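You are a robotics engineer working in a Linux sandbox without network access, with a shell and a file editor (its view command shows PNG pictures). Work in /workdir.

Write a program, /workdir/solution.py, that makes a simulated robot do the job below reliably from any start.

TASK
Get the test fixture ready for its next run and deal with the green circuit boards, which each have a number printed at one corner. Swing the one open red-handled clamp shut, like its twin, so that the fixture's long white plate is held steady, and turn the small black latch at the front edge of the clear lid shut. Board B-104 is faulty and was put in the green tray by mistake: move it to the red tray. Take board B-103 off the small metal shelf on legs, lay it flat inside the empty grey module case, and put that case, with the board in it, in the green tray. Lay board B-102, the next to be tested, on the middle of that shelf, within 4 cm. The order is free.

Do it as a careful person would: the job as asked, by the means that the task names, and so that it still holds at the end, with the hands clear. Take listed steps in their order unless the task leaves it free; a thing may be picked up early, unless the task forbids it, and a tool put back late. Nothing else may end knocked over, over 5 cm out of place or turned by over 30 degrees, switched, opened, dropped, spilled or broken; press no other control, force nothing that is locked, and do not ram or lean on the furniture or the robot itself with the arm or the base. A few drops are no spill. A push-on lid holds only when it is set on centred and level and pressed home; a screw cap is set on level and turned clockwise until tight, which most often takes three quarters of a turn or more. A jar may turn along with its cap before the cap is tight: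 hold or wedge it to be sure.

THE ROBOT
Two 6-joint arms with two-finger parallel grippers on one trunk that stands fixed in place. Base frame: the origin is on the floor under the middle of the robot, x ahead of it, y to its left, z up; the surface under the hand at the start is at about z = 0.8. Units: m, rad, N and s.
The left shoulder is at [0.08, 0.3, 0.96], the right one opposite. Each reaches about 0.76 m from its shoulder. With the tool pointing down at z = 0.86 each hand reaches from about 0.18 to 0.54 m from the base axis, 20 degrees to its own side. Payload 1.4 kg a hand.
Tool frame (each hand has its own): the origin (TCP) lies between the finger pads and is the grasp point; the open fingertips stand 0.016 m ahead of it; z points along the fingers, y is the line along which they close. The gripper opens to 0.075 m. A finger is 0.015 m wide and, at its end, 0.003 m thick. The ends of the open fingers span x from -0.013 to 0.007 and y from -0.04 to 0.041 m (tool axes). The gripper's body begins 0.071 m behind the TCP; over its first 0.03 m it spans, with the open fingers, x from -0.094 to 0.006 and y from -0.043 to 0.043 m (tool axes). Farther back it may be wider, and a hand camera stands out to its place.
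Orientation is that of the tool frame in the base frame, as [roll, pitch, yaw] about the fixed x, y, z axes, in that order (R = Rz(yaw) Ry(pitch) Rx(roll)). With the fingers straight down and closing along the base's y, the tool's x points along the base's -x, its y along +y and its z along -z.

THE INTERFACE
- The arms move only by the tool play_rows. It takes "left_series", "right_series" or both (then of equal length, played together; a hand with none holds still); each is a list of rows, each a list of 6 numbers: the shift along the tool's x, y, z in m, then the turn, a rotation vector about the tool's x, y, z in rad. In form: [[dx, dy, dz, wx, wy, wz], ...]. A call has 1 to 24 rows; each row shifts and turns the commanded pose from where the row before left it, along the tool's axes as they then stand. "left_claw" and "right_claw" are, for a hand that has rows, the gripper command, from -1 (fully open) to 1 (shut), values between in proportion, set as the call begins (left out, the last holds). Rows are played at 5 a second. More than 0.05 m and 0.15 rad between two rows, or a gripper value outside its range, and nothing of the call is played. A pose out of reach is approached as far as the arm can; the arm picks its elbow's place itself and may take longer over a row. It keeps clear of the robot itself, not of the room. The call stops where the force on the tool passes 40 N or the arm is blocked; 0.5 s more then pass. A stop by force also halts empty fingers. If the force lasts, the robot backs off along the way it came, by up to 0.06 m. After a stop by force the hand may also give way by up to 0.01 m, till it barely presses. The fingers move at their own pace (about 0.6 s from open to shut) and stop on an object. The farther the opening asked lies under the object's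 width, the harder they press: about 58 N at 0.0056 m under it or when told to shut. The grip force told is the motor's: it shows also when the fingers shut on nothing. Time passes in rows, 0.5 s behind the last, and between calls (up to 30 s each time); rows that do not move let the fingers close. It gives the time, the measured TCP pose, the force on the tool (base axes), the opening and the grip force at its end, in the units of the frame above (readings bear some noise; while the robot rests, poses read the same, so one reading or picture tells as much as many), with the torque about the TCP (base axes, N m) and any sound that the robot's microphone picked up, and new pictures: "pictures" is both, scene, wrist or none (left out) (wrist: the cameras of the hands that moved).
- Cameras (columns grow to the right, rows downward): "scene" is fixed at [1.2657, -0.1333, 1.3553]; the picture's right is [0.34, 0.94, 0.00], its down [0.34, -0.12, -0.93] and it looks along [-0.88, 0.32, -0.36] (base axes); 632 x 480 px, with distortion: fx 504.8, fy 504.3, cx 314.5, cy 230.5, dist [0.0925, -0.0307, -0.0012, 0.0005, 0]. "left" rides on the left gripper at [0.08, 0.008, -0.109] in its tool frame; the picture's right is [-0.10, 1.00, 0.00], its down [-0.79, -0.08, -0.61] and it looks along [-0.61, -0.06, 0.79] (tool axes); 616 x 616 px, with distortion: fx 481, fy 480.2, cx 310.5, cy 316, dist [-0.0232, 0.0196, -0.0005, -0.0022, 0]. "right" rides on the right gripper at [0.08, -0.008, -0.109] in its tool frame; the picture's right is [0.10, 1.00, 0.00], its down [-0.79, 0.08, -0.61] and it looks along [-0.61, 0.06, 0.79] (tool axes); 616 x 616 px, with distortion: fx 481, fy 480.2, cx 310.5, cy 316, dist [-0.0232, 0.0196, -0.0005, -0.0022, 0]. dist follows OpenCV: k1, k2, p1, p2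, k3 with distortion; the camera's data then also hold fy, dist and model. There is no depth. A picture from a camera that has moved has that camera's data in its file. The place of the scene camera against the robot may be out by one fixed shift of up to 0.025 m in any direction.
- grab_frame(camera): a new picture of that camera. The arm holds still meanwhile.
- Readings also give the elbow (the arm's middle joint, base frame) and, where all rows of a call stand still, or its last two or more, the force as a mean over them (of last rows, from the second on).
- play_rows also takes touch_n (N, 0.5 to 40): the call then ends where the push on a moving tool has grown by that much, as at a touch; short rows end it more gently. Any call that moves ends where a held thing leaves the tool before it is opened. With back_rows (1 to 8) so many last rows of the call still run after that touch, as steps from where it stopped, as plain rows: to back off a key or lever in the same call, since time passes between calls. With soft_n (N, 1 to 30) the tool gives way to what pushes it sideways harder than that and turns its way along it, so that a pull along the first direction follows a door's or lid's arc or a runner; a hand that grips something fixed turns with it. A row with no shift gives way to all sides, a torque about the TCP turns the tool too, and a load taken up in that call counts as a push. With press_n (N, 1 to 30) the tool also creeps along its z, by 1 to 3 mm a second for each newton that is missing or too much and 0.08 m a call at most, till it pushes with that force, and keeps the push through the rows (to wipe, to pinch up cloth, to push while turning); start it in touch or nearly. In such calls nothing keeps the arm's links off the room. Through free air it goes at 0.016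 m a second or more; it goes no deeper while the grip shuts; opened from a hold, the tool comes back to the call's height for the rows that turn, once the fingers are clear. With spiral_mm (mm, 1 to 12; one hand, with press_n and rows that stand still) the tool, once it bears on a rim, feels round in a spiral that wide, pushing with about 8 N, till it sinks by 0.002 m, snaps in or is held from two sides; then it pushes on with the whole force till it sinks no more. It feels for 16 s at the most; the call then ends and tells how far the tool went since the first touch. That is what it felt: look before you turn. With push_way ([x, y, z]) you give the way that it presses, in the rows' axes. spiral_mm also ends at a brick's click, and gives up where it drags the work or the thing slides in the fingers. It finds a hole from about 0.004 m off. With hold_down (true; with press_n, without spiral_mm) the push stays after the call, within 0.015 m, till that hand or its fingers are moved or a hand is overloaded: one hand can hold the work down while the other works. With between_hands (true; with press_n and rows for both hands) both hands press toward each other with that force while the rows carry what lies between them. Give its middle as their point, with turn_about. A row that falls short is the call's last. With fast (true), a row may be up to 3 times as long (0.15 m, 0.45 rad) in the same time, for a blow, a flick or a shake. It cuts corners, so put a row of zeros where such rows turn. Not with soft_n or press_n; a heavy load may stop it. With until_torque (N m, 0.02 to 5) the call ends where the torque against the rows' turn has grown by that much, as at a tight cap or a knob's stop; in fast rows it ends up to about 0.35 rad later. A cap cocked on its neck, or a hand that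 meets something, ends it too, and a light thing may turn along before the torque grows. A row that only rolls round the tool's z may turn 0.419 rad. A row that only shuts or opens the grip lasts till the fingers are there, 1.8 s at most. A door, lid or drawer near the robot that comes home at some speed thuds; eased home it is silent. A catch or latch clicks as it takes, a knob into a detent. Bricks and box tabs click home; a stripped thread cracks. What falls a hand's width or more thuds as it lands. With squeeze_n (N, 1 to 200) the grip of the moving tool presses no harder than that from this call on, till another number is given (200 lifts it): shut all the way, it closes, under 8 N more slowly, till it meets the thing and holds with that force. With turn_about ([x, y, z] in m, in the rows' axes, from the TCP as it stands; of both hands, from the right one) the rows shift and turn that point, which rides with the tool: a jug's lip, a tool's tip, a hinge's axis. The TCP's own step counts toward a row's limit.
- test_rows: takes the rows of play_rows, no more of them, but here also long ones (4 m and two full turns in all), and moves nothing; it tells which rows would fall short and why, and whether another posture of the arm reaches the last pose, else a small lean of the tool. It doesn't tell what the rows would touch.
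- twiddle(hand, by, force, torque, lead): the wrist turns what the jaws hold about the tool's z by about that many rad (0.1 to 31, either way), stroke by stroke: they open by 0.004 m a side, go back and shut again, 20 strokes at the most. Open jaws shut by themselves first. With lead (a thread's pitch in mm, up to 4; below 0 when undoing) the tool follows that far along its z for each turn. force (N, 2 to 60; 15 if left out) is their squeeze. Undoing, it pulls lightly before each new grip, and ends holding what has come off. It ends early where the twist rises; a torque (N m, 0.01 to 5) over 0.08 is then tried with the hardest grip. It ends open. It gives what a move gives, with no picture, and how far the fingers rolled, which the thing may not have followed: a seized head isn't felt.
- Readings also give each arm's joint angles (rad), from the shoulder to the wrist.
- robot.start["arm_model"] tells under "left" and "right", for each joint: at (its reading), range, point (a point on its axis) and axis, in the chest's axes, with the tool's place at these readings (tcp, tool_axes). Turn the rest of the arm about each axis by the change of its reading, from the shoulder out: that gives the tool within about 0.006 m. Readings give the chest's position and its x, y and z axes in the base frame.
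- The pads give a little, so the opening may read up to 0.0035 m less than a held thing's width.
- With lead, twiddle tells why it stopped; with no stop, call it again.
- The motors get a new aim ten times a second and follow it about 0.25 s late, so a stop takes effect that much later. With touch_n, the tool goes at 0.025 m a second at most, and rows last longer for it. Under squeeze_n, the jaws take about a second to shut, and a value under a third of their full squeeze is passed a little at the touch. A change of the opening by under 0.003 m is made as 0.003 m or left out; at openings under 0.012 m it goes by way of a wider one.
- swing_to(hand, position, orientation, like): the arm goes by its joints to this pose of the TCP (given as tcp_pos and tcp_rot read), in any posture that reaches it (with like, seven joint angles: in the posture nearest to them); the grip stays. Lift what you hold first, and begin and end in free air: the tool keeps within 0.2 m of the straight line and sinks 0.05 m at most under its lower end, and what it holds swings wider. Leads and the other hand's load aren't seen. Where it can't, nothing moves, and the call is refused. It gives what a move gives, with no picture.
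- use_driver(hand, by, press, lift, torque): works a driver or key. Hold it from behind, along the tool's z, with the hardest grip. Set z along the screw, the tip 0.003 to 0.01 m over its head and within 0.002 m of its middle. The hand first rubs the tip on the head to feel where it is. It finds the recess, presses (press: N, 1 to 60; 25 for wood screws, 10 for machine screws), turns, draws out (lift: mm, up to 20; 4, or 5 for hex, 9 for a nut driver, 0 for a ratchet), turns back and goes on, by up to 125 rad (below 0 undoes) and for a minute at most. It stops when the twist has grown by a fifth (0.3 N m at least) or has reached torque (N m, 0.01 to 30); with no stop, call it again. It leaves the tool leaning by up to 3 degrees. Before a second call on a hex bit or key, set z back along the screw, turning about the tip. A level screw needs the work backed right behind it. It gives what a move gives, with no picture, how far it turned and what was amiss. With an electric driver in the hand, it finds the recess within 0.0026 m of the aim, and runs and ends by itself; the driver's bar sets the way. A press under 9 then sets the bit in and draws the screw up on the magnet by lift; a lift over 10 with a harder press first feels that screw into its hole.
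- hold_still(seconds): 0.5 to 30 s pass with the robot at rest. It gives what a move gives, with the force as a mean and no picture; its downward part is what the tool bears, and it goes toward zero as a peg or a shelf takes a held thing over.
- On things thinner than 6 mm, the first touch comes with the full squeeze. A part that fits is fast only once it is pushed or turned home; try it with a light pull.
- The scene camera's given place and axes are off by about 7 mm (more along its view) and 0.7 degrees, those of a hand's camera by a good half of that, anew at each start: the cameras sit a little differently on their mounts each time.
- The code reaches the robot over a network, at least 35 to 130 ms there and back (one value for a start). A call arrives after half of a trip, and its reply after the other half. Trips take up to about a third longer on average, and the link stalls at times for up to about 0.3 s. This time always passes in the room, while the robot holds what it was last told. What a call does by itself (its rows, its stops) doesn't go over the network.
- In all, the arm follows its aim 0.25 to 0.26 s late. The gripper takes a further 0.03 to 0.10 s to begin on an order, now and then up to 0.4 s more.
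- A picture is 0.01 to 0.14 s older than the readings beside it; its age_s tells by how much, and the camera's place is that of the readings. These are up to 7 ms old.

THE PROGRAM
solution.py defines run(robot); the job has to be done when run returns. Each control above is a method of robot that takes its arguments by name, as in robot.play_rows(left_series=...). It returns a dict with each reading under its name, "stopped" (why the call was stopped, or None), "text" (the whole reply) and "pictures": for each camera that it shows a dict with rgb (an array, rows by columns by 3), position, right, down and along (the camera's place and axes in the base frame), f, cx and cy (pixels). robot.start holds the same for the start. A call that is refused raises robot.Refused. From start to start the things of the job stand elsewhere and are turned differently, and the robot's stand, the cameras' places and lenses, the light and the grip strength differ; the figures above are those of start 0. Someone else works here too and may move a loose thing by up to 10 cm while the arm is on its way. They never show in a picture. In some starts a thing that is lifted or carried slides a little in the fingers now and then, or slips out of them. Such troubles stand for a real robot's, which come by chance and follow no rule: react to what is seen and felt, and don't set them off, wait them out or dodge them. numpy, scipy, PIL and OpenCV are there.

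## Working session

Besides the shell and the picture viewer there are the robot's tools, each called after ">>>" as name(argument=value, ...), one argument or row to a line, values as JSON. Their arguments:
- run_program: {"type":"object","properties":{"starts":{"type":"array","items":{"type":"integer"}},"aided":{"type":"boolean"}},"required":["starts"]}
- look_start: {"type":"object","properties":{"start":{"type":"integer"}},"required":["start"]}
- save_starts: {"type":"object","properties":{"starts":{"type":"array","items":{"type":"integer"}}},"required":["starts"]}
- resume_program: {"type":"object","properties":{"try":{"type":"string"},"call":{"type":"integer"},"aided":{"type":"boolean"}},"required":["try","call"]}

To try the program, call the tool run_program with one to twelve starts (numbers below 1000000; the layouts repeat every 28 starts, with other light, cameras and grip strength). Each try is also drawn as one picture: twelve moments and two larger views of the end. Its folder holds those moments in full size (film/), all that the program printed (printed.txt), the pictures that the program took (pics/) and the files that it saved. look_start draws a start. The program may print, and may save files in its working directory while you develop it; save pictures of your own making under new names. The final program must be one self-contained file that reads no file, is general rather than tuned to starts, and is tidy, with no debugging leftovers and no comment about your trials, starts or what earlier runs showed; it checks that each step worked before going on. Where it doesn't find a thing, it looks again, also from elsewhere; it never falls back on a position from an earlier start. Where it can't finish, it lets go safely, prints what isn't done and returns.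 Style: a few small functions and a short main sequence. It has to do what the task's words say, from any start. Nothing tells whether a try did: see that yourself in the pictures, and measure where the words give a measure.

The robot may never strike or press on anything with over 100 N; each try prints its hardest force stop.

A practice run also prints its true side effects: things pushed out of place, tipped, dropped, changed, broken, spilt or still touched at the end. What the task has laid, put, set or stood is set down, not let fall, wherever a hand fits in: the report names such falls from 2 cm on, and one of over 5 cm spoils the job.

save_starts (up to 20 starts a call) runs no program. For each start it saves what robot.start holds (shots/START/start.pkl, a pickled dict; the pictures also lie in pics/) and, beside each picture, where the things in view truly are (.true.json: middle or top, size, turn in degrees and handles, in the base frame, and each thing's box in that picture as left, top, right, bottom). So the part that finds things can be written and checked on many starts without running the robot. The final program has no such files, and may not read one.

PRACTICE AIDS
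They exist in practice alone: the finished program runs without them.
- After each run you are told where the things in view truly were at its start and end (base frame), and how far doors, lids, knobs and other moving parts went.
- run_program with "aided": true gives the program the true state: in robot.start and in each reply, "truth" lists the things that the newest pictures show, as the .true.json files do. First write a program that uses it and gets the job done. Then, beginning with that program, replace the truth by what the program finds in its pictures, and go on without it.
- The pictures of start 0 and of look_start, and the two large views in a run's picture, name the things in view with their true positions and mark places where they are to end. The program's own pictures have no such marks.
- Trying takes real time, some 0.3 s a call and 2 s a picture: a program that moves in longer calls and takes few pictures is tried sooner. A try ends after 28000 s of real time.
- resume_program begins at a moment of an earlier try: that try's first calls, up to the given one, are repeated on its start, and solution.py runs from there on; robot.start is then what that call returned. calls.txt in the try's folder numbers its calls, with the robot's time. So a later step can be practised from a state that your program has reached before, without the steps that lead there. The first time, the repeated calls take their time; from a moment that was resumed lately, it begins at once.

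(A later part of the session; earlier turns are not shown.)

```bash
cd /workdir && cat src/p6.py
```

```text
from p5 import *

Grip = namedtuple("Grip", "pose width cost")
BOARD_GRIPS = [(10, -3, 4, 90, 45.8, 0), (5, 3.2, 4, 0, 58.2, 1)]
CASE_GRIPS = [(61, 0, 3, 0, 26, 0), (-50.6, 0, 6, 90, 3.2, 0.5)]
YAWS = turn(2, np.arange(0, 360, 15) * DEG)
SEATS = shift(z=0.0018) @ YAWS[::12]


def grips(shape):
    """Ways to hold the shape, from rows of: fingertips' x, y, z (mm), azimuth (degrees), width (mm), cost."""
    return [Grip(shift(x / 1000, y / 1000, z / 1000 + 0.006 * abs(np.sin(tilt)) + 0.013 * max(tilt - 0.9, 0)) @ aim(azimuth * DEG + flip, tilt) @ shift(z=-0.016),
                 width / 1000, cost + (tilt / 0.6) ** 2)
            for x, y, z, azimuth, width, cost in (BOARD_GRIPS if shape is BOARD else CASE_GRIPS)
            for flip in (0, np.pi) for tilt in np.arange(-20, 71, 10) * DEG]


def opening(grip):
    return grip.width + 0.014


def hover(T):
    return shift(z=0.03) @ T @ shift(z=-0.02)


def effort(arm, poses, gap, obstacles):
    """How awkward each tool pose is, coming from above; infinite where the hand can't get there."""
    reach = np.minimum(arm.solve(poses)[1], arm.solve(hover(poses))[1])
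    cost, fine = np.full(reach.shape, np.inf), reach > 0.003
    fine[fine] = obstacles.room(arm, poses[fine], gap) > 0.001
    room = obstacles.room(arm, hover(poses[fine]), gap)
    cost[fine] = np.where(room > 0.004, 0.02 / reach[fine] + 0.01 / np.clip(room, 0.004, 0.03), np.inf)
    return cost


def efforts(world, shape, places, without=None):
    """The effort for each arm, grip and place of the shape."""
    return np.array([[effort(arm, places @ grip.pose, opening(grip), obstacles) + grip.cost / 2 for grip in grips(shape)]
                     for arm, obstacles in ((arm, world.obstacles(arm, without)) for arm in world.arms)])


def spots(world, name, shape):
    """Free places to put a thing down for a while: on the table near both arms or, for a board, on the empty shelf."""
    others = [thing for other, thing in world.things.items() if other not in (name, "shelf")]
    taken = Obstacles([(thing.pose, np.c_[thing.shape.boxes.min((0, 2)), thing.shape.boxes.max((0, 2))]) for thing in others]
                      + [(world.station(), np.divide(STATION, 1000))])
    places = np.array([shift(x, y, TABLE) @ yaw for x in np.arange(0.24, 0.45, 0.04) for y in np.arange(-0.32, 0.33, 0.04) for yaw in YAWS[::2]])
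    places = list(places[taken.distance(apply(places, shape.ends[:, 0])).min(1) > 0.015])
    if shape is BOARD and all(thing.height < SHELF_TOP - 0.02 for thing in others):
        places += [levelled(world.station()) @ shift(-0.022, y) @ yaw for y in (-0.02, 0.02) for yaw in YAWS[::2]]
    return np.array(places)


def plan(world, name, goals, whim):
    """The arm and grip for the next move of a thing, and the spots to go by if it can't go straight to a goal; whim varies the choice."""
    thing = world.things[name]
    start, end = efforts(world, thing.shape, thing.pose[None])[..., 0], efforts(world, thing.shape, goals, name).min(-1)
    start, rest = start + whim * world.chance.random(start.shape), end
    if (start + end).min() > 6:
        places = spots(world, name, thing.shape)
        middle = efforts(world, thing.shape, places, name)
        detour = 0.5 + 1.5 * sum(norm(places[:, :3, 3] - T[:3, 3], axis=1) for T in (thing.pose, goals[0]))
        for _ in range(2):
            via = middle + detour + (middle + rest[..., None]).min((0, 1))
            rest = np.minimum(end, via.min(-1))
    best = np.unravel_index((start + rest).argmin(), start.shape)
    plan.dbg = [start[best], rest[best], end[best]]  #DEV
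    if np.isinf(start[best] + rest[best]):
        raise Trouble("no grip leads to its goal")
    return world.arms[best[0]], grips(thing.shape)[best[1]], places[via[best] < rest[best] + 0.3] if rest[best] < end[best] else None


class Load:
    """A thing in the hand, and its pose in the tool's frame."""

    def __init__(self, name, shape, where, grip):
        self.name, self.shape, self.grip = name, shape, grip
        self.pose = self.pinched(where)

    def pinched(self, T):
        """The pose next to T in which the thing sits centred and square between the pads."""
        return pose(*(six(T @ self.grip.pose) * (1, 0, 1, 0, 1, 0)).reshape(2, 3)) @ inv(self.grip.pose)


def grips_well(arm, grip):
    return max(grip.width - 0.0045, 0.0008) < arm.gap < grip.width + 0.002


def lift(arm):
    start = arm.tool()
    arm.follow(np.concatenate([arm.between(start, shift(z=0.02) @ start, 0.007), arm.between(shift(z=0.02) @ start, hover(start), 0.01)]))


def pick(world, arm, name, grip):
    """Take a thing up, from where a last look shows it."""
    arm.open_to(opening(grip))
    world.travel(arm, hover(world.things[name].pose @ grip.pose))
    if not (world.look(arm, name) and alike(hover(world.seen[name] @ grip.pose), arm.tool(), 0.02, 0.2)):
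        raise Trouble("it is no longer where it was")
    where = world.seen[name]
    arm.settle(shift(z=0.02) @ where @ grip.pose, 0.002)
    if arm.settle(where @ grip.pose, 0.0015, 2) > 0.005:
        raise Trouble("the fingers don't get down beside it")
    arm.open_to(0)
    note("gripped", arm.gap * 1000, grip.width * 1000)  #DEV
    if not grips_well(arm, grip):
        arm.open_to(opening(grip))
        raise Trouble("the grip missed")
    arm.held = Load(name, world.things.pop(name).shape, inv(arm.tool()) @ where, grip)
    lift(arm)
    world.look(arm)


def easiest(world, arm, goals):
    """The index of the goal for the held thing that the hand gets to best."""
    poses = goals @ inv(arm.held.pose)
    cost = effort(arm, poses, opening(arm.held.grip), world.obstacles(arm))
    if np.isinf(cost.min()):
        raise Trouble("the goal is out of reach with this grip")
    return (cost + 0.1 * norm(arm.solve(poses)[0] - arm.q, axis=1)).argmin()


def sight_past_load(world, arm, support, near):
    """Look at the support from beside the pose near, where the load hides the least of it."""
    def worth(T):
        seen = edges_in_view(world.pic, thing.shape, inv(T @ arm.lens()) @ thing.pose, blockers(world.pic, []))
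        return min(seen[lengthwise].mean(), seen[~lengthwise].mean()) - norm((T - near)[:3, 3] * (1, 1, 3))

    thing, steps = world.things[support], (-0.06, -0.03, 0, 0.03, 0.06)
    lengthwise, poses = np.ptp(thing.shape.ends[..., 0], axis=1) > 0, pose(list(product(steps, steps, (0, 0.03, 0.06)))) @ near
    poses = poses[(world.obstacles(arm).room(arm, poses, arm.gap, arm.held) > MARGIN) & (arm.solve(poses)[1] > 0.003)]
    for view in sorted([near, *poses], key=worth)[::-4][:3]:
        note("vantage", (view - near)[:3, 3] * 1000, worth(view))  #DEV
        world.travel(arm, view)
        if world.look(arm, support):
            return
    raise Trouble(f"the {support} is no longer where it was")


def release(world, arm, z=None):
    held, arm.held = arm.held, None
    world.things[held.name] = Thing(held.shape, levelled(arm.tool() @ held.pose, z), 0.003)
    arm.open_to(opening(held.grip))
    lift(arm)
    world.look(arm, held.name)


def place(world, arm, support, places):
    """Set the held thing down at one of the places, which are given in its support's frame (None: the base frame)."""
    def goals():
        return levelled(world.things[support].pose) @ places if support else places

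    def target(height=0.):
        return shift(z=height) @ goals()[goal] @ inv(arm.held.pose)

    for _ in range(3):
        goal = easiest(world, arm, goals())
        if support not in (None, "shelf"):
            sight_past_load(world, arm, support, hover(target()))
            goal = easiest(world, arm, goals())
        world.travel(arm, hover(target()))
        world.look(arm)
        arm.settle(target(0.02), 0.002)
        for _ in range(3):
            world.look(arm)
            if norm((target() - arm.tool())[:2, 3]) < (0.0008 if support == "case" else 0.004):
                break
            arm.settle(target(0.019), 0.0007)
        if arm.settle(target(-0.001), 0.0025, 2) < 0.006:
            return release(world, arm)
        lift(arm)
    raise Trouble("it doesn't go down into its place")


def recover(world):
    """After a trouble: note where a lost load fell, lift the hands clear, and set down what is still held."""
    world.seen = {}
    for arm in world.busy:
        if arm.held and not grips_well(arm, arm.held.grip):
            over_shelf = SHELF.half[0] > abs((inv(world.station()) @ arm.tool() @ arm.held.pose)[:2, 3]).max()
            release(world, arm, SHELF_TOP if over_shelf else TABLE)
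        if world.obstacles(arm).room(arm, arm.tool()[None], arm.gap, arm.held)[0] < MARGIN:
            lift(arm)
        if arm.held:
            world.look(arm)
            place(world, arm, None, spots(world, arm.held.name, arm.held.shape))


def bring(world, name, support, places, tolerance):
    """Bring a thing to one of the places in its support's frame (None: the base frame), unless it is seen there."""
    troubles = 0
    for _ in range(10):
        try:
            if troubles:
                recover(world)
            for wanted in (support, name):
                if wanted and wanted not in world.seen:
                    world.find(wanted)
            goals = world.things[support].pose @ places if support else places
            off = six(inv(goals) @ world.things[name].pose)
            if ((norm(off[:, :2], axis=1) < tolerance) & (abs(off[:, 2]) < 0.004) & (abs(off[:, 5]) < 0.2)).any():
                return True
            arm, grip, between = plan(world, name, goals, 0.5 * troubles)
            note("PLAN", name, arm.side, grip.width, np.arccos(-grip.pose[2, 2]) / DEG, between is not None, np.hstack(plan.dbg))  #DEV
            pick(world, arm, name, grip)
            place(world, arm, *((support, places) if between is None else (None, between)))
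        except Trouble as trouble:
            print(f"{name}: {trouble}")
            troubles += 1
    put_down_here(world)
    return False


def put_down_here(world):
    """The last resort for what a hand still holds: lower it until it touches, and let go."""
    for arm in (arm for arm in world.arms if arm.held):
        with suppress(Trouble):
            arm.go(shift(z=TABLE - (arm.tool() @ arm.held.pose)[2, 3]) @ arm.tool(), 0.005, touch_n=12)
        with suppress(Trouble):
            release(world, arm)


def ready_case(world):
    """Move the empty case to where a board goes in well, if it doesn't lie so."""
    with suppress(Trouble):
        world.find("case")
    now = efforts(world, BOARD, world.things["case"].pose @ SEATS).min()
    note("case ease", now)  #DEV
    if now > 1.35:
        places = spots(world, "case", CASE)
        ease = np.min([efforts(world, BOARD, places @ seat, "case")[:, :len(grips(BOARD)) // 2] for seat in SEATS], (0, 1, 2))
        ease += 1.5 * norm(places[:, :3, 3] - world.things["case"].pose[:3, 3], axis=1)
        bring(world, "case", None, places[ease < ease.min() + 0.15], 0.02)


def fill_case(world):
    return bring(world, "B-103", "case", SEATS, 0.005)


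def stow_case(world):
    """Put the case in the green tray, with the board as a part of it on the way."""
    seat = inv(world.things["case"].pose) @ world.things.pop("B-103").pose
    world.things["case"].shape = FULL_CASE
    stowed = bring(world, "case", "green tray", TRAY_FLOOR @ YAWS[[0, 1, 2, 10, 11, 12, 13, 14, 22, 23]] @ shift(-0.006), 0.025)
    world.things["case"].shape, world.things["B-103"] = CASE, Thing(BOARD, world.things["case"].pose @ seat, 0.003)
    return stowed
```

```bash
cd /workdir && cat src/p7.py src/p8.py; cat dev/log.py; cat dev/sum.py; cat dev/show.py; cat dev/mock.py
```

```text
from p6 import *

Design = namedtuple("Design", "frame open key spheres contact corner surplus lean")
LEVERS = {"clamp": Design(shift(.19, .131, -.061) @ turn(1, -90 * DEG), 58 * DEG, (4, -4, 0, 0),
                          [(55, -10.2, 0, 1), (55, 0.2, 0, 1), (55, -5, -4, 1), (55, -5, 4, 1), (84.3, -5, 0, 8.3)], (76, 3.3, -15), (93, 4), 0.011, 0.055),
          "latch": Design(shift(.0875, -.28, -.021) @ turn(2, np.pi), 90 * DEG, (-0.6, -0.6, -0.6, 1.2),
                          [(x, y, z, 2.2) for x in (-3.6, 20.3) for y in (-.5, .5) for z in (-3.3, 3.3)], (18, 2.7, -5), (23, 5.5), 0, 0.02)}
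CIRCLE = turn(2, np.arange(0, 360, 15) * DEG)[:, :3, 0]
GAP = 0.008


def outline_kernel(points):
    """A filter for the contrast across the hull of points (px from its middle)."""
    mask = cv2.fillConvexPoly(np.zeros((483, 483), np.float32), cv2.convexHull(np.int32(48 * points + 16 * 241)), 1, shift=4)
    mask = cv2.resize(mask, (161, 161), interpolation=cv2.INTER_AREA)
    kernel = mask - cv2.GaussianBlur(mask, (0, 0), 3)
    return 2 * kernel / abs(kernel).sum()


class Lever:
    """A handle that turns about its frame's z axis and is shut at the angle zero."""

    def __init__(self, world, name):
        self.world, self.name, self.design = world, name, LEVERS[name]
        self.angle, self.pushed, self.watcher = self.design.open, False, None

    @property
    def frame(self):
        return self.world.station() @ self.design.frame

    def match(self, pic, slack):
        """Score, angle and shift (camera frame) that lay the grip's outline best on the picture."""
        key = np.clip(pic.rgb / pic.white @ self.design.key[:3] + self.design.key[3], 0, 1).astype(np.float32)
        spheres, found = np.divide(self.design.spheres, 1000), []
        angles, twists = (np.arange(-4 * DEG, self.design.open + 0.1, 2 * DEG), [0]) if self.pushed else ([self.angle], (-0.06, 0, 0.06))
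        for angle, twist in product(angles, twists):
            centres = apply(inv(pic.camera()) @ self.frame @ turn(2, angle), spheres[:, :3])
            middle = centres.mean(0)
            window = cv2.getRectSubPix(key, (301, 301), tuple(pic.project(middle)))
            aside = np.moveaxis(np.mgrid[-70:71, -70:71][::-1], 0, -1) / np.diag(pic.K)[:2] * middle[2]
            for depth in np.linspace(-1.5, 1.5, 13) * slack:
                away = middle / norm(middle) * depth
                rim = pic.project(centres + away + CIRCLE[:, None] * spheres[:, 3:]).reshape(-1, 2) - pic.project(middle)
                score = cv2.matchTemplate(window, outline_kernel(rim @ turn(2, twist)[:2, :2]), cv2.TM_CCORR) - 0.015 * ((aside ** 2).sum(2) + depth ** 2) / slack ** 2
                found.append((score.max(), angle, away + (*aside.reshape(-1, 2)[score.argmax()], 0)))
        return max(found, key=lambda f: f[0])

    def measure(self, arm):
        """Take a picture, and correct the lever's angle and the station's place, as this arm finds it."""
        pic = arm.picture()
        score, angle, offset = self.match(pic, 0.005 if arm is self.watcher else 0.01)
        note("lever", self.name, score, angle / DEG, pic.camera()[:3, :3] @ offset * 1000, lever_truth(self, pic, angle, offset))  #DEV
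        if score < 0.25:
            raise Trouble("it is not to be seen")
        self.world.drift = self.world.drift + pic.camera()[:3, :3] @ offset
        self.angle, self.watcher = max(angle, 0), arm

    def pushing(self, arm, turns, angles, gap=0.):
        """For each orientation and angle: the tool pose with the shut fingers a gap behind the grip, and how flawed (m) the touch is."""
        frames, (x, y, z), (end, top) = self.frame @ turn(2, angles), self.design.contact, self.design.corner
        local, finger = at((0, 0, 0), inv(frames) @ turns[..., None, :, :]), np.array(finger_points(0))[:, :3] - (0, 0, 16)
        points, tip = apply(local, finger), finger[:, 2] == 0
        z = z - points[..., tip, 2].min(-1)
        lead = np.where((points[..., 0] < end - x) & (points[..., 2] < top - z[..., None]) | tip, points[..., 1], np.inf).min(-1)
        poses = frames @ at(np.stack([np.full_like(z, x), y - lead + 1000 * gap, z], -1) / 1000, local) @ shift(z=-0.016)
        short = np.clip(0.004 - arm.solve(poses)[1], 0, self.design.surplus)
        return pose(short[..., None] * self.frame[:3, 2]) @ poses, short + (points[..., tip, 1].min(-1) - lead) / 1000

    def behind(self, arm, turned, angle, gap=GAP):
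        return self.pushing(arm, turned, [angle], gap)[0][0]


def drawn_back(T):
    return T @ shift(-0.015, 0, -0.07)


def plan_push(lever, arms):
    """The arm and orientation that push the lever best, and the angle as far as which they reach."""
    swing, tilt, roll = (grid.ravel() * DEG for grid in np.meshgrid(np.arange(-42, 43, 6), np.arange(30, 97, 6), np.arange(-105, 106, 15)))
    angles, world, options = np.linspace(lever.angle, 0, 6), lever.world, []
    for arm in arms:
        turns = aim(bearing(arm, lever.frame[:3, 3]) + swing, tilt, roll)
        poses, flaw = lever.pushing(arm, turns, np.r_[angles[0], angles], np.r_[GAP, 0 * angles])
        (q, reach), room = arm.solve(poses), world.obstacles(arm, lever.name).room(arm, poses, 0, spare=0.008)
        fine = np.logical_and.accumulate((room > 0.001) & (world.obstacles(arm).room(arm, drawn_back(poses[:, :1]), 0) > MARGIN), 1)
        cost = np.where(fine, 0.03 / (reach + 0.01) + 0.015 / np.minimum(room, 0.02) + 350 * flaw, 25).mean(1)
        cost += 3 * turns[:, :3, 2] @ lever.frame[:3, 2] + 0.2 * norm(q[:, 0] - arm.q, axis=1)
        best = cost.argmin()
        note("push option", arm.side, cost[best], np.array([swing, tilt, roll])[:, best] / DEG, reach[best, [0, 3, 6]] * 1000, np.maximum(room[best, [0, 3, 6]] * 1000, -99), flaw[best, [0, 3, 6]] * 1000)  #DEV
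        options.append((cost[best], arm, turns[best], angles[fine[best, 1:]]))
    _, arm, turned, reached = min(options, key=lambda option: option[0])
    if len(reached) < 2:
        raise Trouble("it is out of reach")
    return arm, turned, reached[-1]


def push(arm, lever, turned, end):
    """Lead the shut fingers along the lever's arc and, at its stop, lean on it; counts a click as two signs that it is home, a firm stop as one."""
    clicks, lean, way = arm.clicks, 0, -lever.frame[:3, 1]
    for T in lever.pushing(arm, turned, np.linspace(lever.angle, end, 2 + int((lever.angle - end) / 0.15)))[0]:
        arm.go(T, 0.006)
        note("stroke", (T - arm.tool())[:3, 3] @ lever.frame[:3, :3] * 1000, arm.clicks - clicks)  #DEV
    for gap in () if end else (-0.004, -0.008, -0.011, *[-0.014] * 6):
        if arm.clicks == clicks and lean < lever.design.lean:
            T = lever.behind(arm, turned, 0, gap)
            arm.go(T, 0.006)
            lean += max((T - arm.tool())[:3, 3] @ way, 0)
            note("lean", (T - arm.tool())[:3, 3] @ lever.frame[:3, :3] * 1000, lean * 1000, LAST['reply'][arm.side + '_wrist_force'] @ lever.frame[:3, :3], arm.clicks - clicks)  #DEV
    arm.settle(lever.behind(arm, turned, end), 0.004)
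    return 2 * (arm.clicks > clicks) + (lean > lever.design.lean)


def shut(world, name):
    """Push a lever until it is heard or felt, and also seen, to be at its stop."""
    lever, signs, done = Lever(world, name), 0, False
    for attempt in range(8):
        try:
            arm = plan_push(lever, world.arms)[0]
            if arm is not lever.watcher:
                grip = apply(lever.frame @ turn(2, lever.angle), np.divide(lever.design.contact, 1000))
                world.travel(arm, best_view(arm, grip, 0.25, world.obstacles(arm), 0.5 * (attempt % 3 - 1) * (attempt > 0))[1])
                lever.measure(arm)
            turned = plan_push(lever, [arm])[1]
            arm.open_to(0)
            world.travel(arm, drawn_back(lever.behind(arm, turned, lever.angle)))
            lever.measure(arm)
            _, turned, end = plan_push(lever, [arm])
            world.travel(arm, drawn_back(lever.behind(arm, turned, lever.angle)))
            arm.settle(lever.behind(arm, turned, lever.angle), 0.002)
            lever.pushed = True
            signs += push(arm, lever, turned, end)
            arm.go(drawn_back(arm.tool()), 0.012)
            lever.measure(arm)
            done = signs >= 2 and lever.angle < 7 * DEG
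        except Trouble as trouble:
            print(f"{name}: {trouble}")
            lever.watcher = None
        if done:
            break
    world.drift = np.zeros(3)
    return done
from p7 import *


def get_bearings(world):
    for shifted in (0, 9, -9, 4):
        try:
            world.survey(shifted)
            note({n: t.pose[:3, 3] * 1000 for n, t in world.things.items()})  #DEV
            return True
        except Trouble as trouble:
            print(trouble)
    return False


def sort_boards(world):
    """See to B-104, B-103 and the case; what is seen to be in its place stays untouched."""
    world.seen = {}
    rejected, filled = bring(world, "B-104", "red tray", TRAY_FLOOR @ YAWS, 0.03), fill_case(world)
    return {"B-104 in the red tray": rejected, "B-103 in the case": filled, "the case in the green tray": rejected and filled and stow_case(world)}


def run(robot):
    world = World(robot)
    if not get_bearings(world):
        return print("Not done: the whole job.")
    ready_case(world)
    sort_boards(world)
    done = {f"the {name} shut": shut(world, name) for name in LEVERS}
    done.update(sort_boards(world))
    done["B-102 on the shelf"] = done["B-103 in the case"] and bring(world, "B-102", "shelf", YAWS, 0.02)
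    with suppress(Trouble):
        world.travel(world.busy[0], home(world.busy[0]))
    print("All done." if all(done.values()) else "Not done: " + ", ".join(step for step in done if not done[step]) + ".")
import pickle, time
LOG = []
np.set_printoptions(precision=1, suppress=True, linewidth=200)
LAST = {}
NOTES = open('notes.txt', 'w')
_print = print


def print(*a, **k):
    _print(*a, **k)
    if 'file' not in k: _print('>>>', *a, file=NOTES)




def note(*a):
    a = [f"{x.score:.2f}/{x.share:.2f}" if isinstance(x, Fit) else f"{x:.3g}" if isinstance(x, float) else x for x in a]
    print(f"[{LAST.get('n', 0)}]", *a, file=NOTES, flush=True)


def true_poses():
    tr = LAST.get('truth') or []
    tr = tr['things'] if isinstance(tr, dict) else tr
    out = []
    for t in tr:
        n = t['name']
        if n == 'circuit board' and 'yaw' in t: out.append((BOARD, pose(t['centre'][:2] + [t['centre'][2] - .009], [0, 0, t['yaw'] * DEG]), t['tilt']))
        if n == 'grey module case' and 'yaw' in t: out.append((CASE, pose(t['centre'][:2] + [t['centre'][2] - .0073], [0, 0, (t['yaw'] + 90) * DEG]) @ shift(-.0085), t['tilt']))
        if n in ('pass tray', 'reject tray'): out.append((GREEN_TRAY if n[0] == 'p' else RED_TRAY, pose(t['centre'][:2] + [.8], [0, 0, (t['yaw'] + 90) * DEG]), 0))
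        if n == 'pick-off shelf': out.append((SHELF, shift(*t['top']) @ shift(y=-.011), 0))
    return out


def versus(shape, T):
    c = [(norm(P[:3, 3] - T[:3, 3]), shape.nearest_twin(P, T), tilt) for s, P, tilt in true_poses() if s is shape or (s is CASE and shape is FULL_CASE)]
    if not c: return ''
    d, P, tilt = min(c, key=lambda c: c[0])
    return f"{(T - P)[:3, 3] * 1000}{six(inv(P) @ levelled(T))[5] / DEG:.1f}" + (f" tilt{tilt}" if tilt else '')


def report(world, pic, fits, wanted):
    arm = pic.arm
    line = [f"{n} {f.score:.2f}/{f.share:.2f}{versus(world.things[n].shape, world.seen[n])}" for n, f in fits.items()]
    if arm.held:
        T = arm.tool() @ arm.held.pose
        if 'case' in world.things and norm((T - world.things['case'].pose)[:3, 3]) < .1: line.append(f"fused {versus(CASE, world.things['case'].pose)}")
        line.append(f"HELD tilt {np.arccos(min(T[2, 2], 1)) / DEG:.1f} {versus(arm.held.shape, T)}")
    note(f"look#{len(LOG) - 1}", arm.side[0], wanted, '|', ' | '.join(line))
    LOG[-1].update(wanted=wanted, errors=arm.errors, mount=arm.mount, q=arm.q, gap=arm.gap, held=arm.held and (SHAPES.index(arm.held.shape), arm.held.pose),
                   things={n: (SHAPES.index(t.shape), t.pose) for n, t in world.things.items()}, fits={n: tuple(f) for n, f in fits.items()})


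SHAPES = [BOARD, CASE, FULL_CASE, SHELF, GREEN_TRAY, RED_TRAY]
_picture = Arm.picture


def picture(self):
    pic = _picture(self)
    LOG[-1].update(errors=self.errors, mount=self.mount, q=self.q, gap=self.gap)
    return pic


Arm.picture = picture


class Spy:
    def __init__(s, robot): s.robot, s.start, s.Refused = robot, robot.start, robot.Refused

    def __getattr__(s, name):
        def call(**k):
            r = getattr(s.robot, name)(**k); LAST['n'] = LAST.get('n', 0) + 1
            if name == 'grab_frame':
                LAST['truth'] = r.get('truth'); d = dict(r['pictures'][k['camera']]); d['rgb'] = cv2.imencode('.png', d['rgb'])[1]
                LOG.append(dict(side=k['camera'], data=d, truth=r.get('truth'), call=LAST['n']))
            else: LAST['reply'] = r
            if r.get('stopped'): note('STOPPED', r['text'][:400])
            return r
        return call


_run = run


def run(robot):
    t0 = time.time()
    try: _run(Spy(robot))
    finally:
        note('real', time.time() - t0, 'sim', LAST.get('reply', {}).get('time'))
        pickle.dump(dict(log=LOG, start=dict(robot.start)), open('log.pkl', 'wb'))


def lever_true(name):
    tr = LAST.get('truth') or []
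    tr = tr['things'] if isinstance(tr, dict) else tr
    return next((t for t in tr if t['name'] == ('lid latch' if name == 'latch' else 'console-side clamp lever')), None)


def lever_truth(lever, pic, angle, offset):
    t = lever_true(lever.name); F = pose(pic.camera()[:3, :3] @ offset) @ lever.frame
    LOG[-1].update(lever=(lever.name, F, angle, lever.frame))
    return f"#{len(LOG) - 1} " + ('' if t is None else f"TRUE {t['now']} err {(F[:3, 3] - t['pivot'] - (0, 0, .049 * (lever.name == 'latch'))) * 1000}")


def sounds():
    r = LAST['reply']
    return [l for l in r['text'].split('\n') if not l.startswith(('left_', 'right_', 'time', 'chest'))]
"""sum.py run [pattern]: the gist of a run's notes"""
import sys,glob,re
pat=sys.argv[2] if len(sys.argv)>2 else r'PLAN|>>>|MOVED|STOPPED|real'
for f in sorted(glob.glob(f'/workdir/runs/{sys.argv[1]}*/notes.txt')):
    print('==',f.split('/')[-2])
    for l in open(f):
        if re.search(pat,l): print(re.sub(r' +',' ',l.rstrip()).replace('[ ','[')[:int(sys.argv[3]) if len(sys.argv)>3 else 170])
"""show.py run idx... : pictures of a run with the model drawn in"""
from u import *
from p5 import *
SHAPES=[BOARD,CASE,FULL_CASE,SHELF,GREEN_TRAY,RED_TRAY]
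def getlog(run):
    return pickle.load(open(glob.glob(f'/workdir/runs/{run}*/log.pkl')[0],'rb'))
def restore(D,i):
    l=D['log'][i]; a=Arm(Fake(D['start']),l['side']); a.errors,a.mount,a.q,a.gap=l['errors'],l['mount'],l['q'],l['gap']
    if l.get('held'): a.held=Thing(SHAPES[l['held'][0]],l['held'][1])
    d=dict(l['data']); d['rgb']=cv2.imdecode(d['rgb'],1)
    return Picture(d,a),{n:Thing(SHAPES[s],T) for n,(s,T) in l.get('things',{}).items()},l
def wire(im,pic,shape,T,col):
    if T[2,3]<.03: return
    for a,b in pic.project(apply(T,shape.ends.reshape(-1,3))).reshape(-1,2,2):
        if abs(a).max()<2000 and abs(b).max()<2000: cv2.line(im,tuple((a*16).astype(int)),tuple(((a+(b-a)*.4)*16).astype(int)),col,1,cv2.LINE_AA,4)
if __name__=='__main__':
    D=getlog(sys.argv[1]); ims=[]; raw='raw' in sys.argv; idx=[int(i) for i in sys.argv[2:] if i!='raw']
    for i in idx:
        pic,things,l=restore(D,i); im=pic.rgb[...,::-1].astype(np.uint8).copy()
        if not raw:
            for n,t in things.items(): wire(im,pic,t.shape,inv(pic.camera())@t.pose,(0,255,0) if n in l['fits'] else (0,128,255))
            if pic.arm.held: wire(im,pic,pic.arm.held.shape,inv(pic.arm.lens())@pic.arm.held.pose,(255,0,255))
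        ims.append(im[:440])
    mont(ims,min(3,len(ims)),labels=idx)
"""mock.py seed0 troubles layouts... : runs solution.py (log build not needed) on a kinematic stand-in with truth-based 'vision'"""
import sys,json,pickle,time,io,traceback,subprocess,re,glob,numpy as np
from multiprocessing import Pool
np.set_printoptions(precision=1,suppress=True,linewidth=200)
SRC='\n'.join(l for f in sorted(glob.glob('/workdir/src/p?.py')) for l in open(f).read().split('\n') if not re.match(r'from p\d import',l))
START=pickle.load(open('/workdir/runs/005_start4/log.pkl','rb'))['start']
def job(a):
    st,seed,rate=a; G={}; out=[]; notes=[]; rng=np.random.default_rng(seed*100+st)
    exec(compile(SRC,'all','exec'),G); globals().update({k:v for k,v in G.items() if not k.startswith('__')}); cv2.setNumThreads(1)
    G.update(note=lambda *a:notes.append(a),report=lambda *a:0,lever_truth=lambda *a:'',print=lambda *a:out.append(' '.join(map(str,a))),LAST={'reply':{'left_wrist_force':np.zeros(3),'right_wrist_force':np.zeros(3)}})
    P={}
    for c in('scene','left','right'):
        for t in json.load(open(f'/workdir/shots/{st}/pics/000_{c}.true.json'))['things']:
            n=t['name']
            if n=='grey module case': P['case']=pose(t['centre'][:2]+[.8],[0,0,(t['yaw']+90)*DEG])@shift(-.0085)
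            if n in('pass tray','reject tray'): P['green tray' if n[0]=='p' else 'red tray']=pose(t['centre'][:2]+[.8],[0,0,(t['yaw']+90)*DEG])
            if n=='pick-off shelf': P['shelf']=shift(*t['top'])@shift(y=-.011)
            if n=='circuit board' and (t['foot_top_z'][0]>.9 or t['centre'][0]<.5): z=t['foot_top_z'][0]; P['B-103' if z>.9 else 'B-104' if z>.802 else 'B-102']=pose(t['centre'][:2]+[z],[0,0,t['yaw']*DEG])
    g=P.setdefault('green tray',pose((.4,-.03,.8),(0,0,np.pi))); P.setdefault('B-104',pose((*g[:2,3],.8034),(0,0,np.pi/2))); P.setdefault('shelf',shift(g[0,3]+.19,g[1,3]+.245,.961)); P.setdefault('B-103',P['shelf']@pose((.02,0,0),(0,0,st))); P.setdefault('red tray',pose((g[0,3]-.065,g[1,3]+.435,.8),(0,0,st)))
    if len(P)<7: return st,'missing '+str(set(P))
    S={'case':CASE,'green tray':GREEN_TRAY,'red tray':RED_TRAY,'shelf':SHELF,'B-102':BOARD,'B-103':BOARD,'B-104':BOARD}; ang={n:d.open for n,d in LEVERS.items()}
    def move(n,T):
        D=T@inv(P[n])
        for m in [m for m in P if m!=n and n not in('B-102','B-103','B-104','shelf') and S[m] in(BOARD,CASE) and norm(P[m][:3,3]-P[n][:3,3])<(.012 if n=='case' else .04)]: P[m]=D@P[m]
        P[n]=T
    def drop(n):
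        T=P[n]; z=max([.8]+[z for m,z,r in(('shelf',.961,.06),('red tray',.8034,.05),('green tray',.8034,.05),('case',P['case'][2,3]+.0018,.004)) if m!=n and norm((P[m]-T)[:2,3])<r and T[2,3]>z-.01])
        if T[2,3]-z>.004: out.append(f'(fall {n} {T[2,3]-z:.3f})')
        move(n,levelled(T,z))
    class R:
        start=START; Refused=KeyError; calls=0; held={}; events=0
        def __init__(s): s.a={k:Arm(s,k) for k in('left','right')}; s.cmd={k:a.tool() for k,a in s.a.items()}; s.gap={k:.075 for k in s.a}; s.m={k:a.q for k,a in s.a.items()}
        def play_rows(s,touch_n=None,**k):
            side='left' if 'left_series' in k else 'right'; a=s.a[side]; s.calls+=1; stopped=None; text=''; rows=np.array(k[side+'_series'])
            assert len(rows)<=24 and norm(rows[:,:3],axis=1).max()<=.05 and norm(rows[:,3:],axis=1).max()<=.15
            if side+'_claw' in k:
                gap=(1-k[side+'_claw'])*.0375
                if gap>0 and side in s.held: drop(s.held.pop(side)[0])
                for n in P if gap==0 else ():
                    for gr in grips(S[n]) if S[n] in(BOARD,CASE) else ():
                        if alike(P[n]@gr.pose,a.tool(),.006,.08): gap=gr.width-.001; s.held[side]=(n,inv(a.tool())@P[n])
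                s.gap[side]=gap
            for r in rows:
                s.cmd[side]=s.cmd[side]@pose(r[:3],r[3:]); q=a.solve(s.cmd[side])[0]; b=BACKLASH+FRICTION+FRICTION_PER_M*norm(s.cmd[side][:2,3]-a.base[:2])
                s.m[side]=np.clip(s.m[side],q-b+BACKLASH,q+b-BACKLASH); a.q=np.clip(a.q,s.m[side]-BACKLASH,s.m[side]+BACKLASH)
                if side in s.held:
                    n,H=s.held[side]; move(n,a.tool()@H)
                    if rng.random()<rate*.004 and s.events<3: s.events+=1; out.append(f'(slip {n})'); s.held.pop(side); drop(n); s.gap[side]=0; stopped='left the tool'; s.cmd[side]=a.tool(); break
            for n,d in LEVERS.items():
                x,y,z=apply(inv(P['shelf']@d.frame)@a.tool(),(0,0,.016))
                if s.gap[side]==0 and abs(z)<.02 and .01<np.hypot(x,y)<.1 and x>-.02 and ang[n]>0:
                    ang[n]=np.clip(np.arctan2(y-.005,x),0,ang[n]); text='click' if ang[n]==0 else ''
            if rng.random()<rate*.012 and s.events<3:
                n=rng.choice([n for n in P if n!='shelf' and n not in[h[0] for h in s.held.values()] and P[n][2,3]<.801 and norm((P[n]-a.tool())[:3,3])>.05]); T=shift(*rng.uniform(-.07,.07,2),0)@P[n]@turn(2,rng.normal(0,.2))
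                ob=Obstacles([(P[m],np.c_[S[m].boxes.min((0,2)),S[m].boxes.max((0,2))]) for m in P if norm((P[m]-P[n])[:3,3])>.04]+[(P['shelf'],np.divide(STATION,1000))])
                if ob.distance(apply(T,S[n].ends[:,0])).min()>.01 and T[0,3]>.22: move(n,T); s.events+=1; out.append(f'(moved {n})')
            q=s.m[side]*a.sign+a.zero; return {side+'_joint angles':np.insert(q,2,0),side+'_finger_gap':s.gap[side],'stopped':stopped,'text':text}
        def grab_frame(s,camera): s.calls+=1; return {'pictures':{camera:dict(START['pictures'][camera],rgb=np.full((616,616,3),128,np.uint8))}}
    r=R(); init=Picture.__init__
    def pinit(s,d,arm): init(s,d,arm); a=r.a[arm.side]; s.true={n:inv(a.camera(a.q))@T for n,T in P.items()}
    def fit(pic,shape,guess,spread,others=(),colours=True):
        for n,T in pic.true.items():
            T=shape.nearest_twin(T,guess)
            if (S[n] is shape or S[n] is CASE and shape is FULL_CASE) and alike(T,guess,.012,.12):
                sh=edges_in_view(pic,shape,T,list(others)+[(S[m],U) for m,U in pic.true.items() if m!=n and not(n=='case' and m=='B-103')]).mean()
                if sh>(.13 if shape.rough else .2) and rng.random()>.03*rate: return Fit(.7,T@pose(rng.normal(0,.0002,3)),np.diag([1e7]*3+[1e4]*3),sh)
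        return NO_FIT
    def match(s,pic,slack): return .6,ang[s.name],(pic.true['shelf']@s.design.frame-inv(pic.camera())@s.frame)[:3,3]
    Picture.__init__=pinit; Lever.match=match; Arm.find_fingertips=lambda *a:0
    G.update(fit_edges=fit,outline_places=lambda pic,shape,z:[pic.camera()@T for n,T in pic.true.items() if (S[n] is shape or S[n] is CASE and shape is FULL_CASE) and abs((pic.camera()@T)[2,3]-z)<.02 and 0<T[2,3]<.6])
    t0=time.time()
    try: run(r)
    except Exception: out.append(''.join(traceback.format_exc().split('\n')[-5:])+' @ '+SRC.split('\n')[[f for f in traceback.extract_tb(sys.exc_info()[2]) if f.filename=='all'][-1].lineno-1])
    ok=[norm((P[a]-P[b])[:3,3])<d for a,b,d in(('B-104','red tray',.04),('B-103','case',.004),('case','green tray',.035),('B-102','shelf',.03))]+[v==0 for v in ang.values()]
    plans=' '.join(f"{n[1][-3:]}:{n[2][0]}{n[3]*1000:.0f}/{n[4]:.0f}{'R' if n[5] else ''}" for n in notes if n[0]=='PLAN')
    plans+=' ease %.1f'%next((n[1] for n in notes if n[0]=='case ease'),0)
    return st,('OK' if all(ok) else f'FAIL {np.int8(ok)}'),r.calls,f'{time.time()-t0:.0f}s',plans,'|'.join(dict.fromkeys(out))[:400]
if __name__=='__main__':
    L=[int(x) for x in sys.argv[3:]] or range(28)
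    for res in Pool(2,maxtasksperchild=1).imap(job,[(st,int(sys.argv[1]),float(sys.argv[2])) for st in L]): print(*res,flush=True)
```

```bash
cd /workdir && ls runs | tail -20; python3 dev/sum.py 015_start0 'held|look#|settle|vantage|gripped' 220 | head -150
```

```text
009_start3
010_start1
010_start4
011_start1
011_start2
011_start3
012_start1
012_start2
012_start3
013_start1
013_start3
013_start30
013_start4
014_start0
014_start3
014_start7
014_start8
015_start0
015_start17
015_start8
== 015_start0
[45] look#20 l case | case 0.57/0.70[5.9 1. 0.8]-0.8
[47] look#21 l red tray | red tray 0.59/0.45[8.1 -0.4 0. ]-0.6
[49] look#22 l B-104 | green tray 0.64/0.41[8.3 -2.1 0. ]-0.5 | B-104 0.65/0.62[7.5 -0.9 0.7]-0.6
[52] look#23 l B-104 | B-104 0.64/0.54[7.8 -0.7 0.3]-0.7
[53] settle [-3.1 1.5 -4.3] [-0.5 0.5 0.3]
[54] settle [0.7 2.6 -3.2] [-0.3 0.1 -0. ]
[55] settle [0.7 0.4 -0.2] [-0.1 -0.1 -0.1]
[56] settle [-2.6 0.4 1.4] [-0.2 0.2 0.1]
[57] settle [-0.4 -0.8 1.3] [0.1 -0.2 0.2]
[58] gripped 45.1 45.8
[60] held 0.60/0.33 [-2.6 -0.5 -0.1]
[60] look#24 l None | HELD tilt 0.9 [7.2 -0.5 2.2]-0.5 tilt1
[60] vantage [0. -30. 0.] 0.309
[62] held 0.64/0.33 [-0.2 0.1 0.1]
[62] look#25 l red tray | red tray 0.49/0.36[9. 4.7 0. ]-0.0 | HELD tilt 0.4 [8.4 2.7 1.3]-0.7
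[64] held 0.64/0.33 [0. 0. 0.1]
[64] look#26 l None | HELD tilt 0.5 [7.5 3.6 0.7]-0.5 tilt1
[65] settle [0. -1.3 -1.9] [-0.3 0.4 0.2]
[66] settle [-1.8 -0.2 -3.4] [-0.2 0.3 0. ]
[67] settle [-1.5 -1.2 -2.6] [-0.2 0. 0.4]
[68] settle [0.6 -1.2 0.5] [0.3 -0. 0.4]
[69] held 0.71/0.33 [0. -0. -0.2]
[69] look#27 l None | HELD tilt 0.4 [9.2 3.7 2. ]-0.8
[70] settle [1.2 0.4 2.6] [0.4 -0.1 -0.3]
[71] settle [0.7 0.3 2.5] [0.2 -0. -0.2]
[74] look#28 l B-104 | B-104 0.64/0.54[8.9 2.4 1.2]-0.2
[76] look#29 l red tray | red tray 0.57/0.42[7.9 0.1 0. ]-0.2 | B-104 0.70/0.62[7.4 -0.9 0.6]-0.2
[78] look#30 l case | case 0.57/0.69[5.5 2. 0.9]-0.5
[80] look#31 l B-103 | shelf 0.65/0.62[5.1 -0.3 0.6]0.1 | B-103 0.68/0.57[7. 0.1 0.9]-0.1
[83] look#32 l B-103 | B-103 0.70/0.56[5.9 -0.2 1.6]-0.2
[84] settle [0.6 -1.7 -5. ] [0.2 0.4 0.3]
[85] settle [-0.6 -1.4 -5. ] [0.2 0.6 -0.2]
[86] settle [-0.4 1.3 -3.7] [-0. 0.5 -0.2]
[87] settle [0.1 1.3 -1.6] [-0.1 0.3 -0.1]
[88] settle [-0.3 1.3 2.9] [-0.2 -0.1 -0.1]
[89] settle [0.6 0.2 -1.4] [-0.1 -0.1 0.1]
[90] gripped 56.8 58.2
[92] held 0.68/0.39 [-1.8 0.1 2.1]
[92] look#33 l None | HELD tilt 1.0 [6.6 -0.6 1.2]-0.2 tilt1
[95] held 0.72/0.39 [-0.1 0. 0.1]
[95] look#34 l None | HELD tilt 0.2 [3.6 -2.3 1. ]-0.2 tilt1
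[96] settle [-2.1 4.2 -4.5] [0.7 0.4 -0.2]
[97] settle [-1.1 1.6 -3.2] [0.1 0.4 -0.3]
[98] settle [0.9 -1.1 -0.8] [-0.3 0.1 0.3]
[99] held 0.75/0.39 [-0. -0. 0.1]
[99] look#35 l None | HELD tilt 0.5 [4. -3.2 1.2]-0.0 tilt1
[100] settle [0. -1.6 2. ] [0.1 -0.1 0.4]
[101] settle [-0.2 -1.6 1.4] [-0.1 -0.2 -0.1]
[104] look#36 l B-103 | B-103 0.73/0.56[3.1 -2.6 1.2]-0.4
[106] look#37 l case | case 0.58/0.71[4.3 1.9 0.6]-0.2
[108] look#38 l B-103 | B-103 0.66/0.56[5.3 -1. -0.4]-0.3
[111] look#39 l B-103 | B-103 0.67/0.51[3. -0.1 0.9]-0.3
[112] settle [-1.2 0.1 -2.1] [-0.3 0. 0.5]
[113] settle [-1. 1.5 -4.2] [-0.3 0.2 0.2]
[114] settle [0.7 2.1 -1.6] [-0.2 0.2 -0.1]
[115] settle [0.2 2.1 -1.3] [-0.2 0.3 -0. ]
[116] settle [0.3 -0.2 1. ] [0. 0. -0.]
[117] gripped 44.9 45.8
[119] held 0.64/0.38 [0.4 -0. -0.7]
[119] look#40 l None | HELD tilt 1.4 [3.5 0.1 2.5]0.3
[119] vantage [-30. 0. 0.] 0.352
[121] held 0.69/0.38 [0. -0.1 0. ]
[121] look#41 l case | case 0.52/0.40[4.6 1.1 0.3]-0.4 | fused [4.2 1.3 0.4]-0.4 | HELD tilt 0.5 [5.1 0.9 0.8]-0.4 tilt1
[123] held 0.65/0.38 [-0.1 -0.1 0.1]
[123] look#42 l None | fused [4.2 1.3 0.4]-0.4 | HELD tilt 0.3 [5.8 0.6 0.1]-0.2 tilt1
[124] settle [0. 1. -1.4] [0. 0.1 -0.1]
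[125] held 0.77/0.38 [0.3 -0.1 -0.4]
[125] look#43 l None | case 0.58/0.36[3.7 0.6 -0.2]-0.4 | fused [4.1 1.1 0.3]-0.4 | HELD tilt 0.2 [4.5 0.1 -0.1]-0.3 tilt1
[126] settle [-0.3 -0.6 -1.8] [0.2 0.1 -0.2]
[127] settle [-1. -0.2 -2.1] [0.3 0.2 0.1]
[128] settle [-1.2 -0.1 -2.1] [0.3 0.3 0.1]
[129] settle [-1.3 -0. -1.8] [0.3 0.3 0.1]
[130] held 0.73/0.35 [0.7 0.8 -1. ]
[130] look#44 l None | case 0.59/0.38[5.1 1. -0.8]-0.3 | fused [4. 1.1 0.3]-0.4 | HELD tilt 0.8 [4.7 1.8 2. ]0.6 tilt1
[131] settle [1.1 -1.2 1.5] [-0.2 -0.3 0.1]
[132] settle [0.8 -1.4 1.3] [-0. -0.3 0.1]
[133] settle [0.1 -0.8 -0.3] [0. 0. 0.1]
[134] settle [-0.1 -0.7 -0.3] [0.1 0.1 0.1]
[135] held 0.77/0.38 [-0.5 -0.4 0.8]
[135] look#45 l None | case 0.54/0.38[4.6 0.6 -1.1]-0.2 | fused [3.9 1. 0.2]-0.4 | HELD tilt 0.5 [4.1 1.2 1. ]0.3 tilt1
[136] settle [-0.5 -0.1 -0.8] [0.1 -0.1 0.1]
[137] settle [0. -0.2 0.1] [0.1 0. -0.1]
[138] settle [4.6 0. 14.8] [-0.9 -0.6 -0.1]
[139] settle [4.8 0.1 14.3] [-1.2 -0.9 -0.1]
[140] vantage [-30. 0. 0.] 0.352
[142] held 0.69/0.38 [-0.4 -0.2 0.6]
[142] look#46 l case | case 0.46/0.40[4. -0. 0.3]-0.4 | fused [3.9 0. 0.2]-0.4 | HELD tilt 0.8 [4.4 0.1 1.3]0.6 tilt2
[144] held 0.68/0.38 [-0. -0. 0.1]
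[144] look#47 l None | fused [3.9 0. 0.2]-0.4 | HELD tilt 0.3 [3.9 0.1 1.4]0.4 tilt1
[145] settle [0.2 1.1 -2.2] [0.1 0.1 0.3]
[146] settle [-0.2 1.1 -2.2] [0.1 0.1 -0. ]
[147] settle [0.4 -0.1 -0.6] [0.1 0.1 -0.1]
[148] held 0.74/0.38 [0.1 -0. -0.1]
[148] look#48 l None | case 0.52/0.33[5.1 -0.7 -2. ]-0.0 | fused [3.8 -0. 0.2]-0.3 | HELD tilt 0.1 [3.3 0.5 1.4]-0.3 tilt1
[149] settle [1.4 -2.1 13.6] [-0.4 -0.7 0.1]
[150] settle [5.1 -4.1 12. ] [-0.1 -2.1 0.1]
[151] vantage [-30. 0. 0.] 0.352
[153] held 0.67/0.38 [-0.1 0. 0.1]
[153] look#49 l case | case 0.56/0.40[3.1 0.5 0.5]0.1 | fused [3.7 1. 0.2]-0.3 | HELD tilt 0.6 [3.6 0.7 0.2]-0.4 tilt1
[155] held 0.64/0.38 [-0.2 0. 0.2]
[155] look#50 l None | fused [3.7 1. 0.2]-0.3 | HELD tilt 0.4 [4.8 0.8 0.5]-0.1 tilt1
[156] settle [-1.3 0.9 -3.1] [-0.2 0.3 0.1]
[157] settle [-2.9 0.6 -2.5] [0.2 0.4 0.1]
[158] settle [-0.4 -0.3 -0.5] [0. 0. 0.1]
[159] held 0.73/0.38 [0.3 -0.1 -0.3]
[159] look#51 l None | case 0.53/0.33[5. 0. -0.7]0.5 | fused [3.7 0.9 0.2]-0.3 | HELD tilt 0.1 [3.4 0.4 1.6]0.3 tilt1
[160] settle [-0.5 -0.3 0.9] [0. -0. 0.1]
[161] settle [-0.3 -0.4 0.9] [-0. -0.1 0.1]
[162] settle [1.4 -1. 0.3] [0. -0. 0.1]
[163] settle [1.2 -1. 0. ] [-0. -0.1 0.1]
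[164] held 0.75/0.38 [-0. -0.1 0. ]
[164] look#52 l None | case 0.45/0.33[5.4 0.1 -2.9]0.4 | fused [3.6 0.9 0.1]-0.2 | HELD tilt 0.1 [3.2 0.4 0.8]-0.2 tilt1
[165] settle [0. 0.1 -0.9] [-0.1 0.1 -0.2]
[166] settle [0. 0.1 -0.9] [-0.1 0.1 -0.2]
[167] settle [-1.1 0.8 0. ] [0. 0.2 0.2]
[168] settle [-0.4 -0.4 0.4] [0.1 -0.1 -0. ]
[169] held 0.74/0.38 [0. 0.1 -0. ]
[169] look#53 l None | case 0.55/0.34[4.8 0.7 -0.8]0.6 | fused [3.6 0.8 0.1]-0.2 | HELD tilt 0.2 [3.7 1.1 1.1]0.6 tilt1
[170] settle [4.7 1.7 14.7] [-1.4 -0.6 -0.1]
[171] settle [5.7 3.3 12.1] [-2.4 -0. -0.1]
[173] held 0.69/0.38 [0. 0.1 0.1]
[173] look#54 l None | fused [3.6 -0.2 0.1]-0.2 | HELD tilt 1.3 [2.8 0.5 0.8]0.3 tilt1
[175] held 0.71/0.38 [-0.3 0. 0.4]
[175] look#55 l None | HELD tilt 1.5 [4.1 2.1 1.8]-0.4 tilt2
[176] settle [-1.4 -0.7 0.8] [0.4 -0.8 0.4]
[177] settle [-0.8 1.5 -2. ] [0.1 0.1 -0.3]
[178] settle [0.3 0.6 -1.3] [0.1 0.2 -0.1]
[179] held 0.69/0.38 [0.2 0. -0.2]
[179] look#56 l None | HELD tilt 0.3 [3.3 1.9 1.8]0.2
[180] settle [-1.5 0.8 3.1] [-0.1 0.2 0.2]
[181] settle [-1.4 1.2 2.5] [0.2 0.1 0.1]
[184] look#57 l B-103 | B-103 0.70/0.51[3. 2.3 1.7]-0.3
[186] look#58 l case | case 0.57/0.69[2.9 0.7 0.7]-0.3
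[188] look#59 l B-103 | B-103 0.71/0.59[1.9 2.6 0.6]-0.3
[190] look#60 l B-103 | B-103 0.69/0.51[2.1 3. 1.2]-0.1
[191] settle [-0.9 -0. -0.5] [0.6 0.1 0.2]
[192] settle [-1.1 1.6 1. ] [0.1 0.3 -0.1]
[193] settle [-1.1 1.6 1. ] [0.1 0.3 -0.1]
[194] gripped 44.9 45.8
[196] held 0.65/0.38 [-0.9 -0.2 -0. ]
[196] look#61 l None | HELD tilt 0.5 [3.5 2.5 1.5]-0.0
[196] vantage [60. 30. 60.] 0.411
[198] held 0.69/0.38 [0.2 0. -0.3]
[198] look#62 l case | case 0.49/0.58[3.9 0. 1. ]-0.3 | HELD tilt 0.5 [4.2 -0.5 1.5]-0.4 tilt1
[200] held 0.71/0.38 [0. 0. 0.]
[200] look#63 l None | fused [3.5 -0.1 0.1]-0.2 | HELD tilt 1.1 [3.4 0.7 0.6]-0.1 tilt1
[201] settle [-1.2 -0.1 -1.2] [-0.1 0.3 -0.3]
[202] held 0.76/0.38 [0.2 -0. -0.2]
[202] look#64 l None | case 0.57/0.38[3.5 0.6 -0.7]-0.0 | fused [3.5 -0.1 0.1]-0.2 | HELD tilt 0.4 [2.5 0.6 1.6]-0.1 tilt1
```

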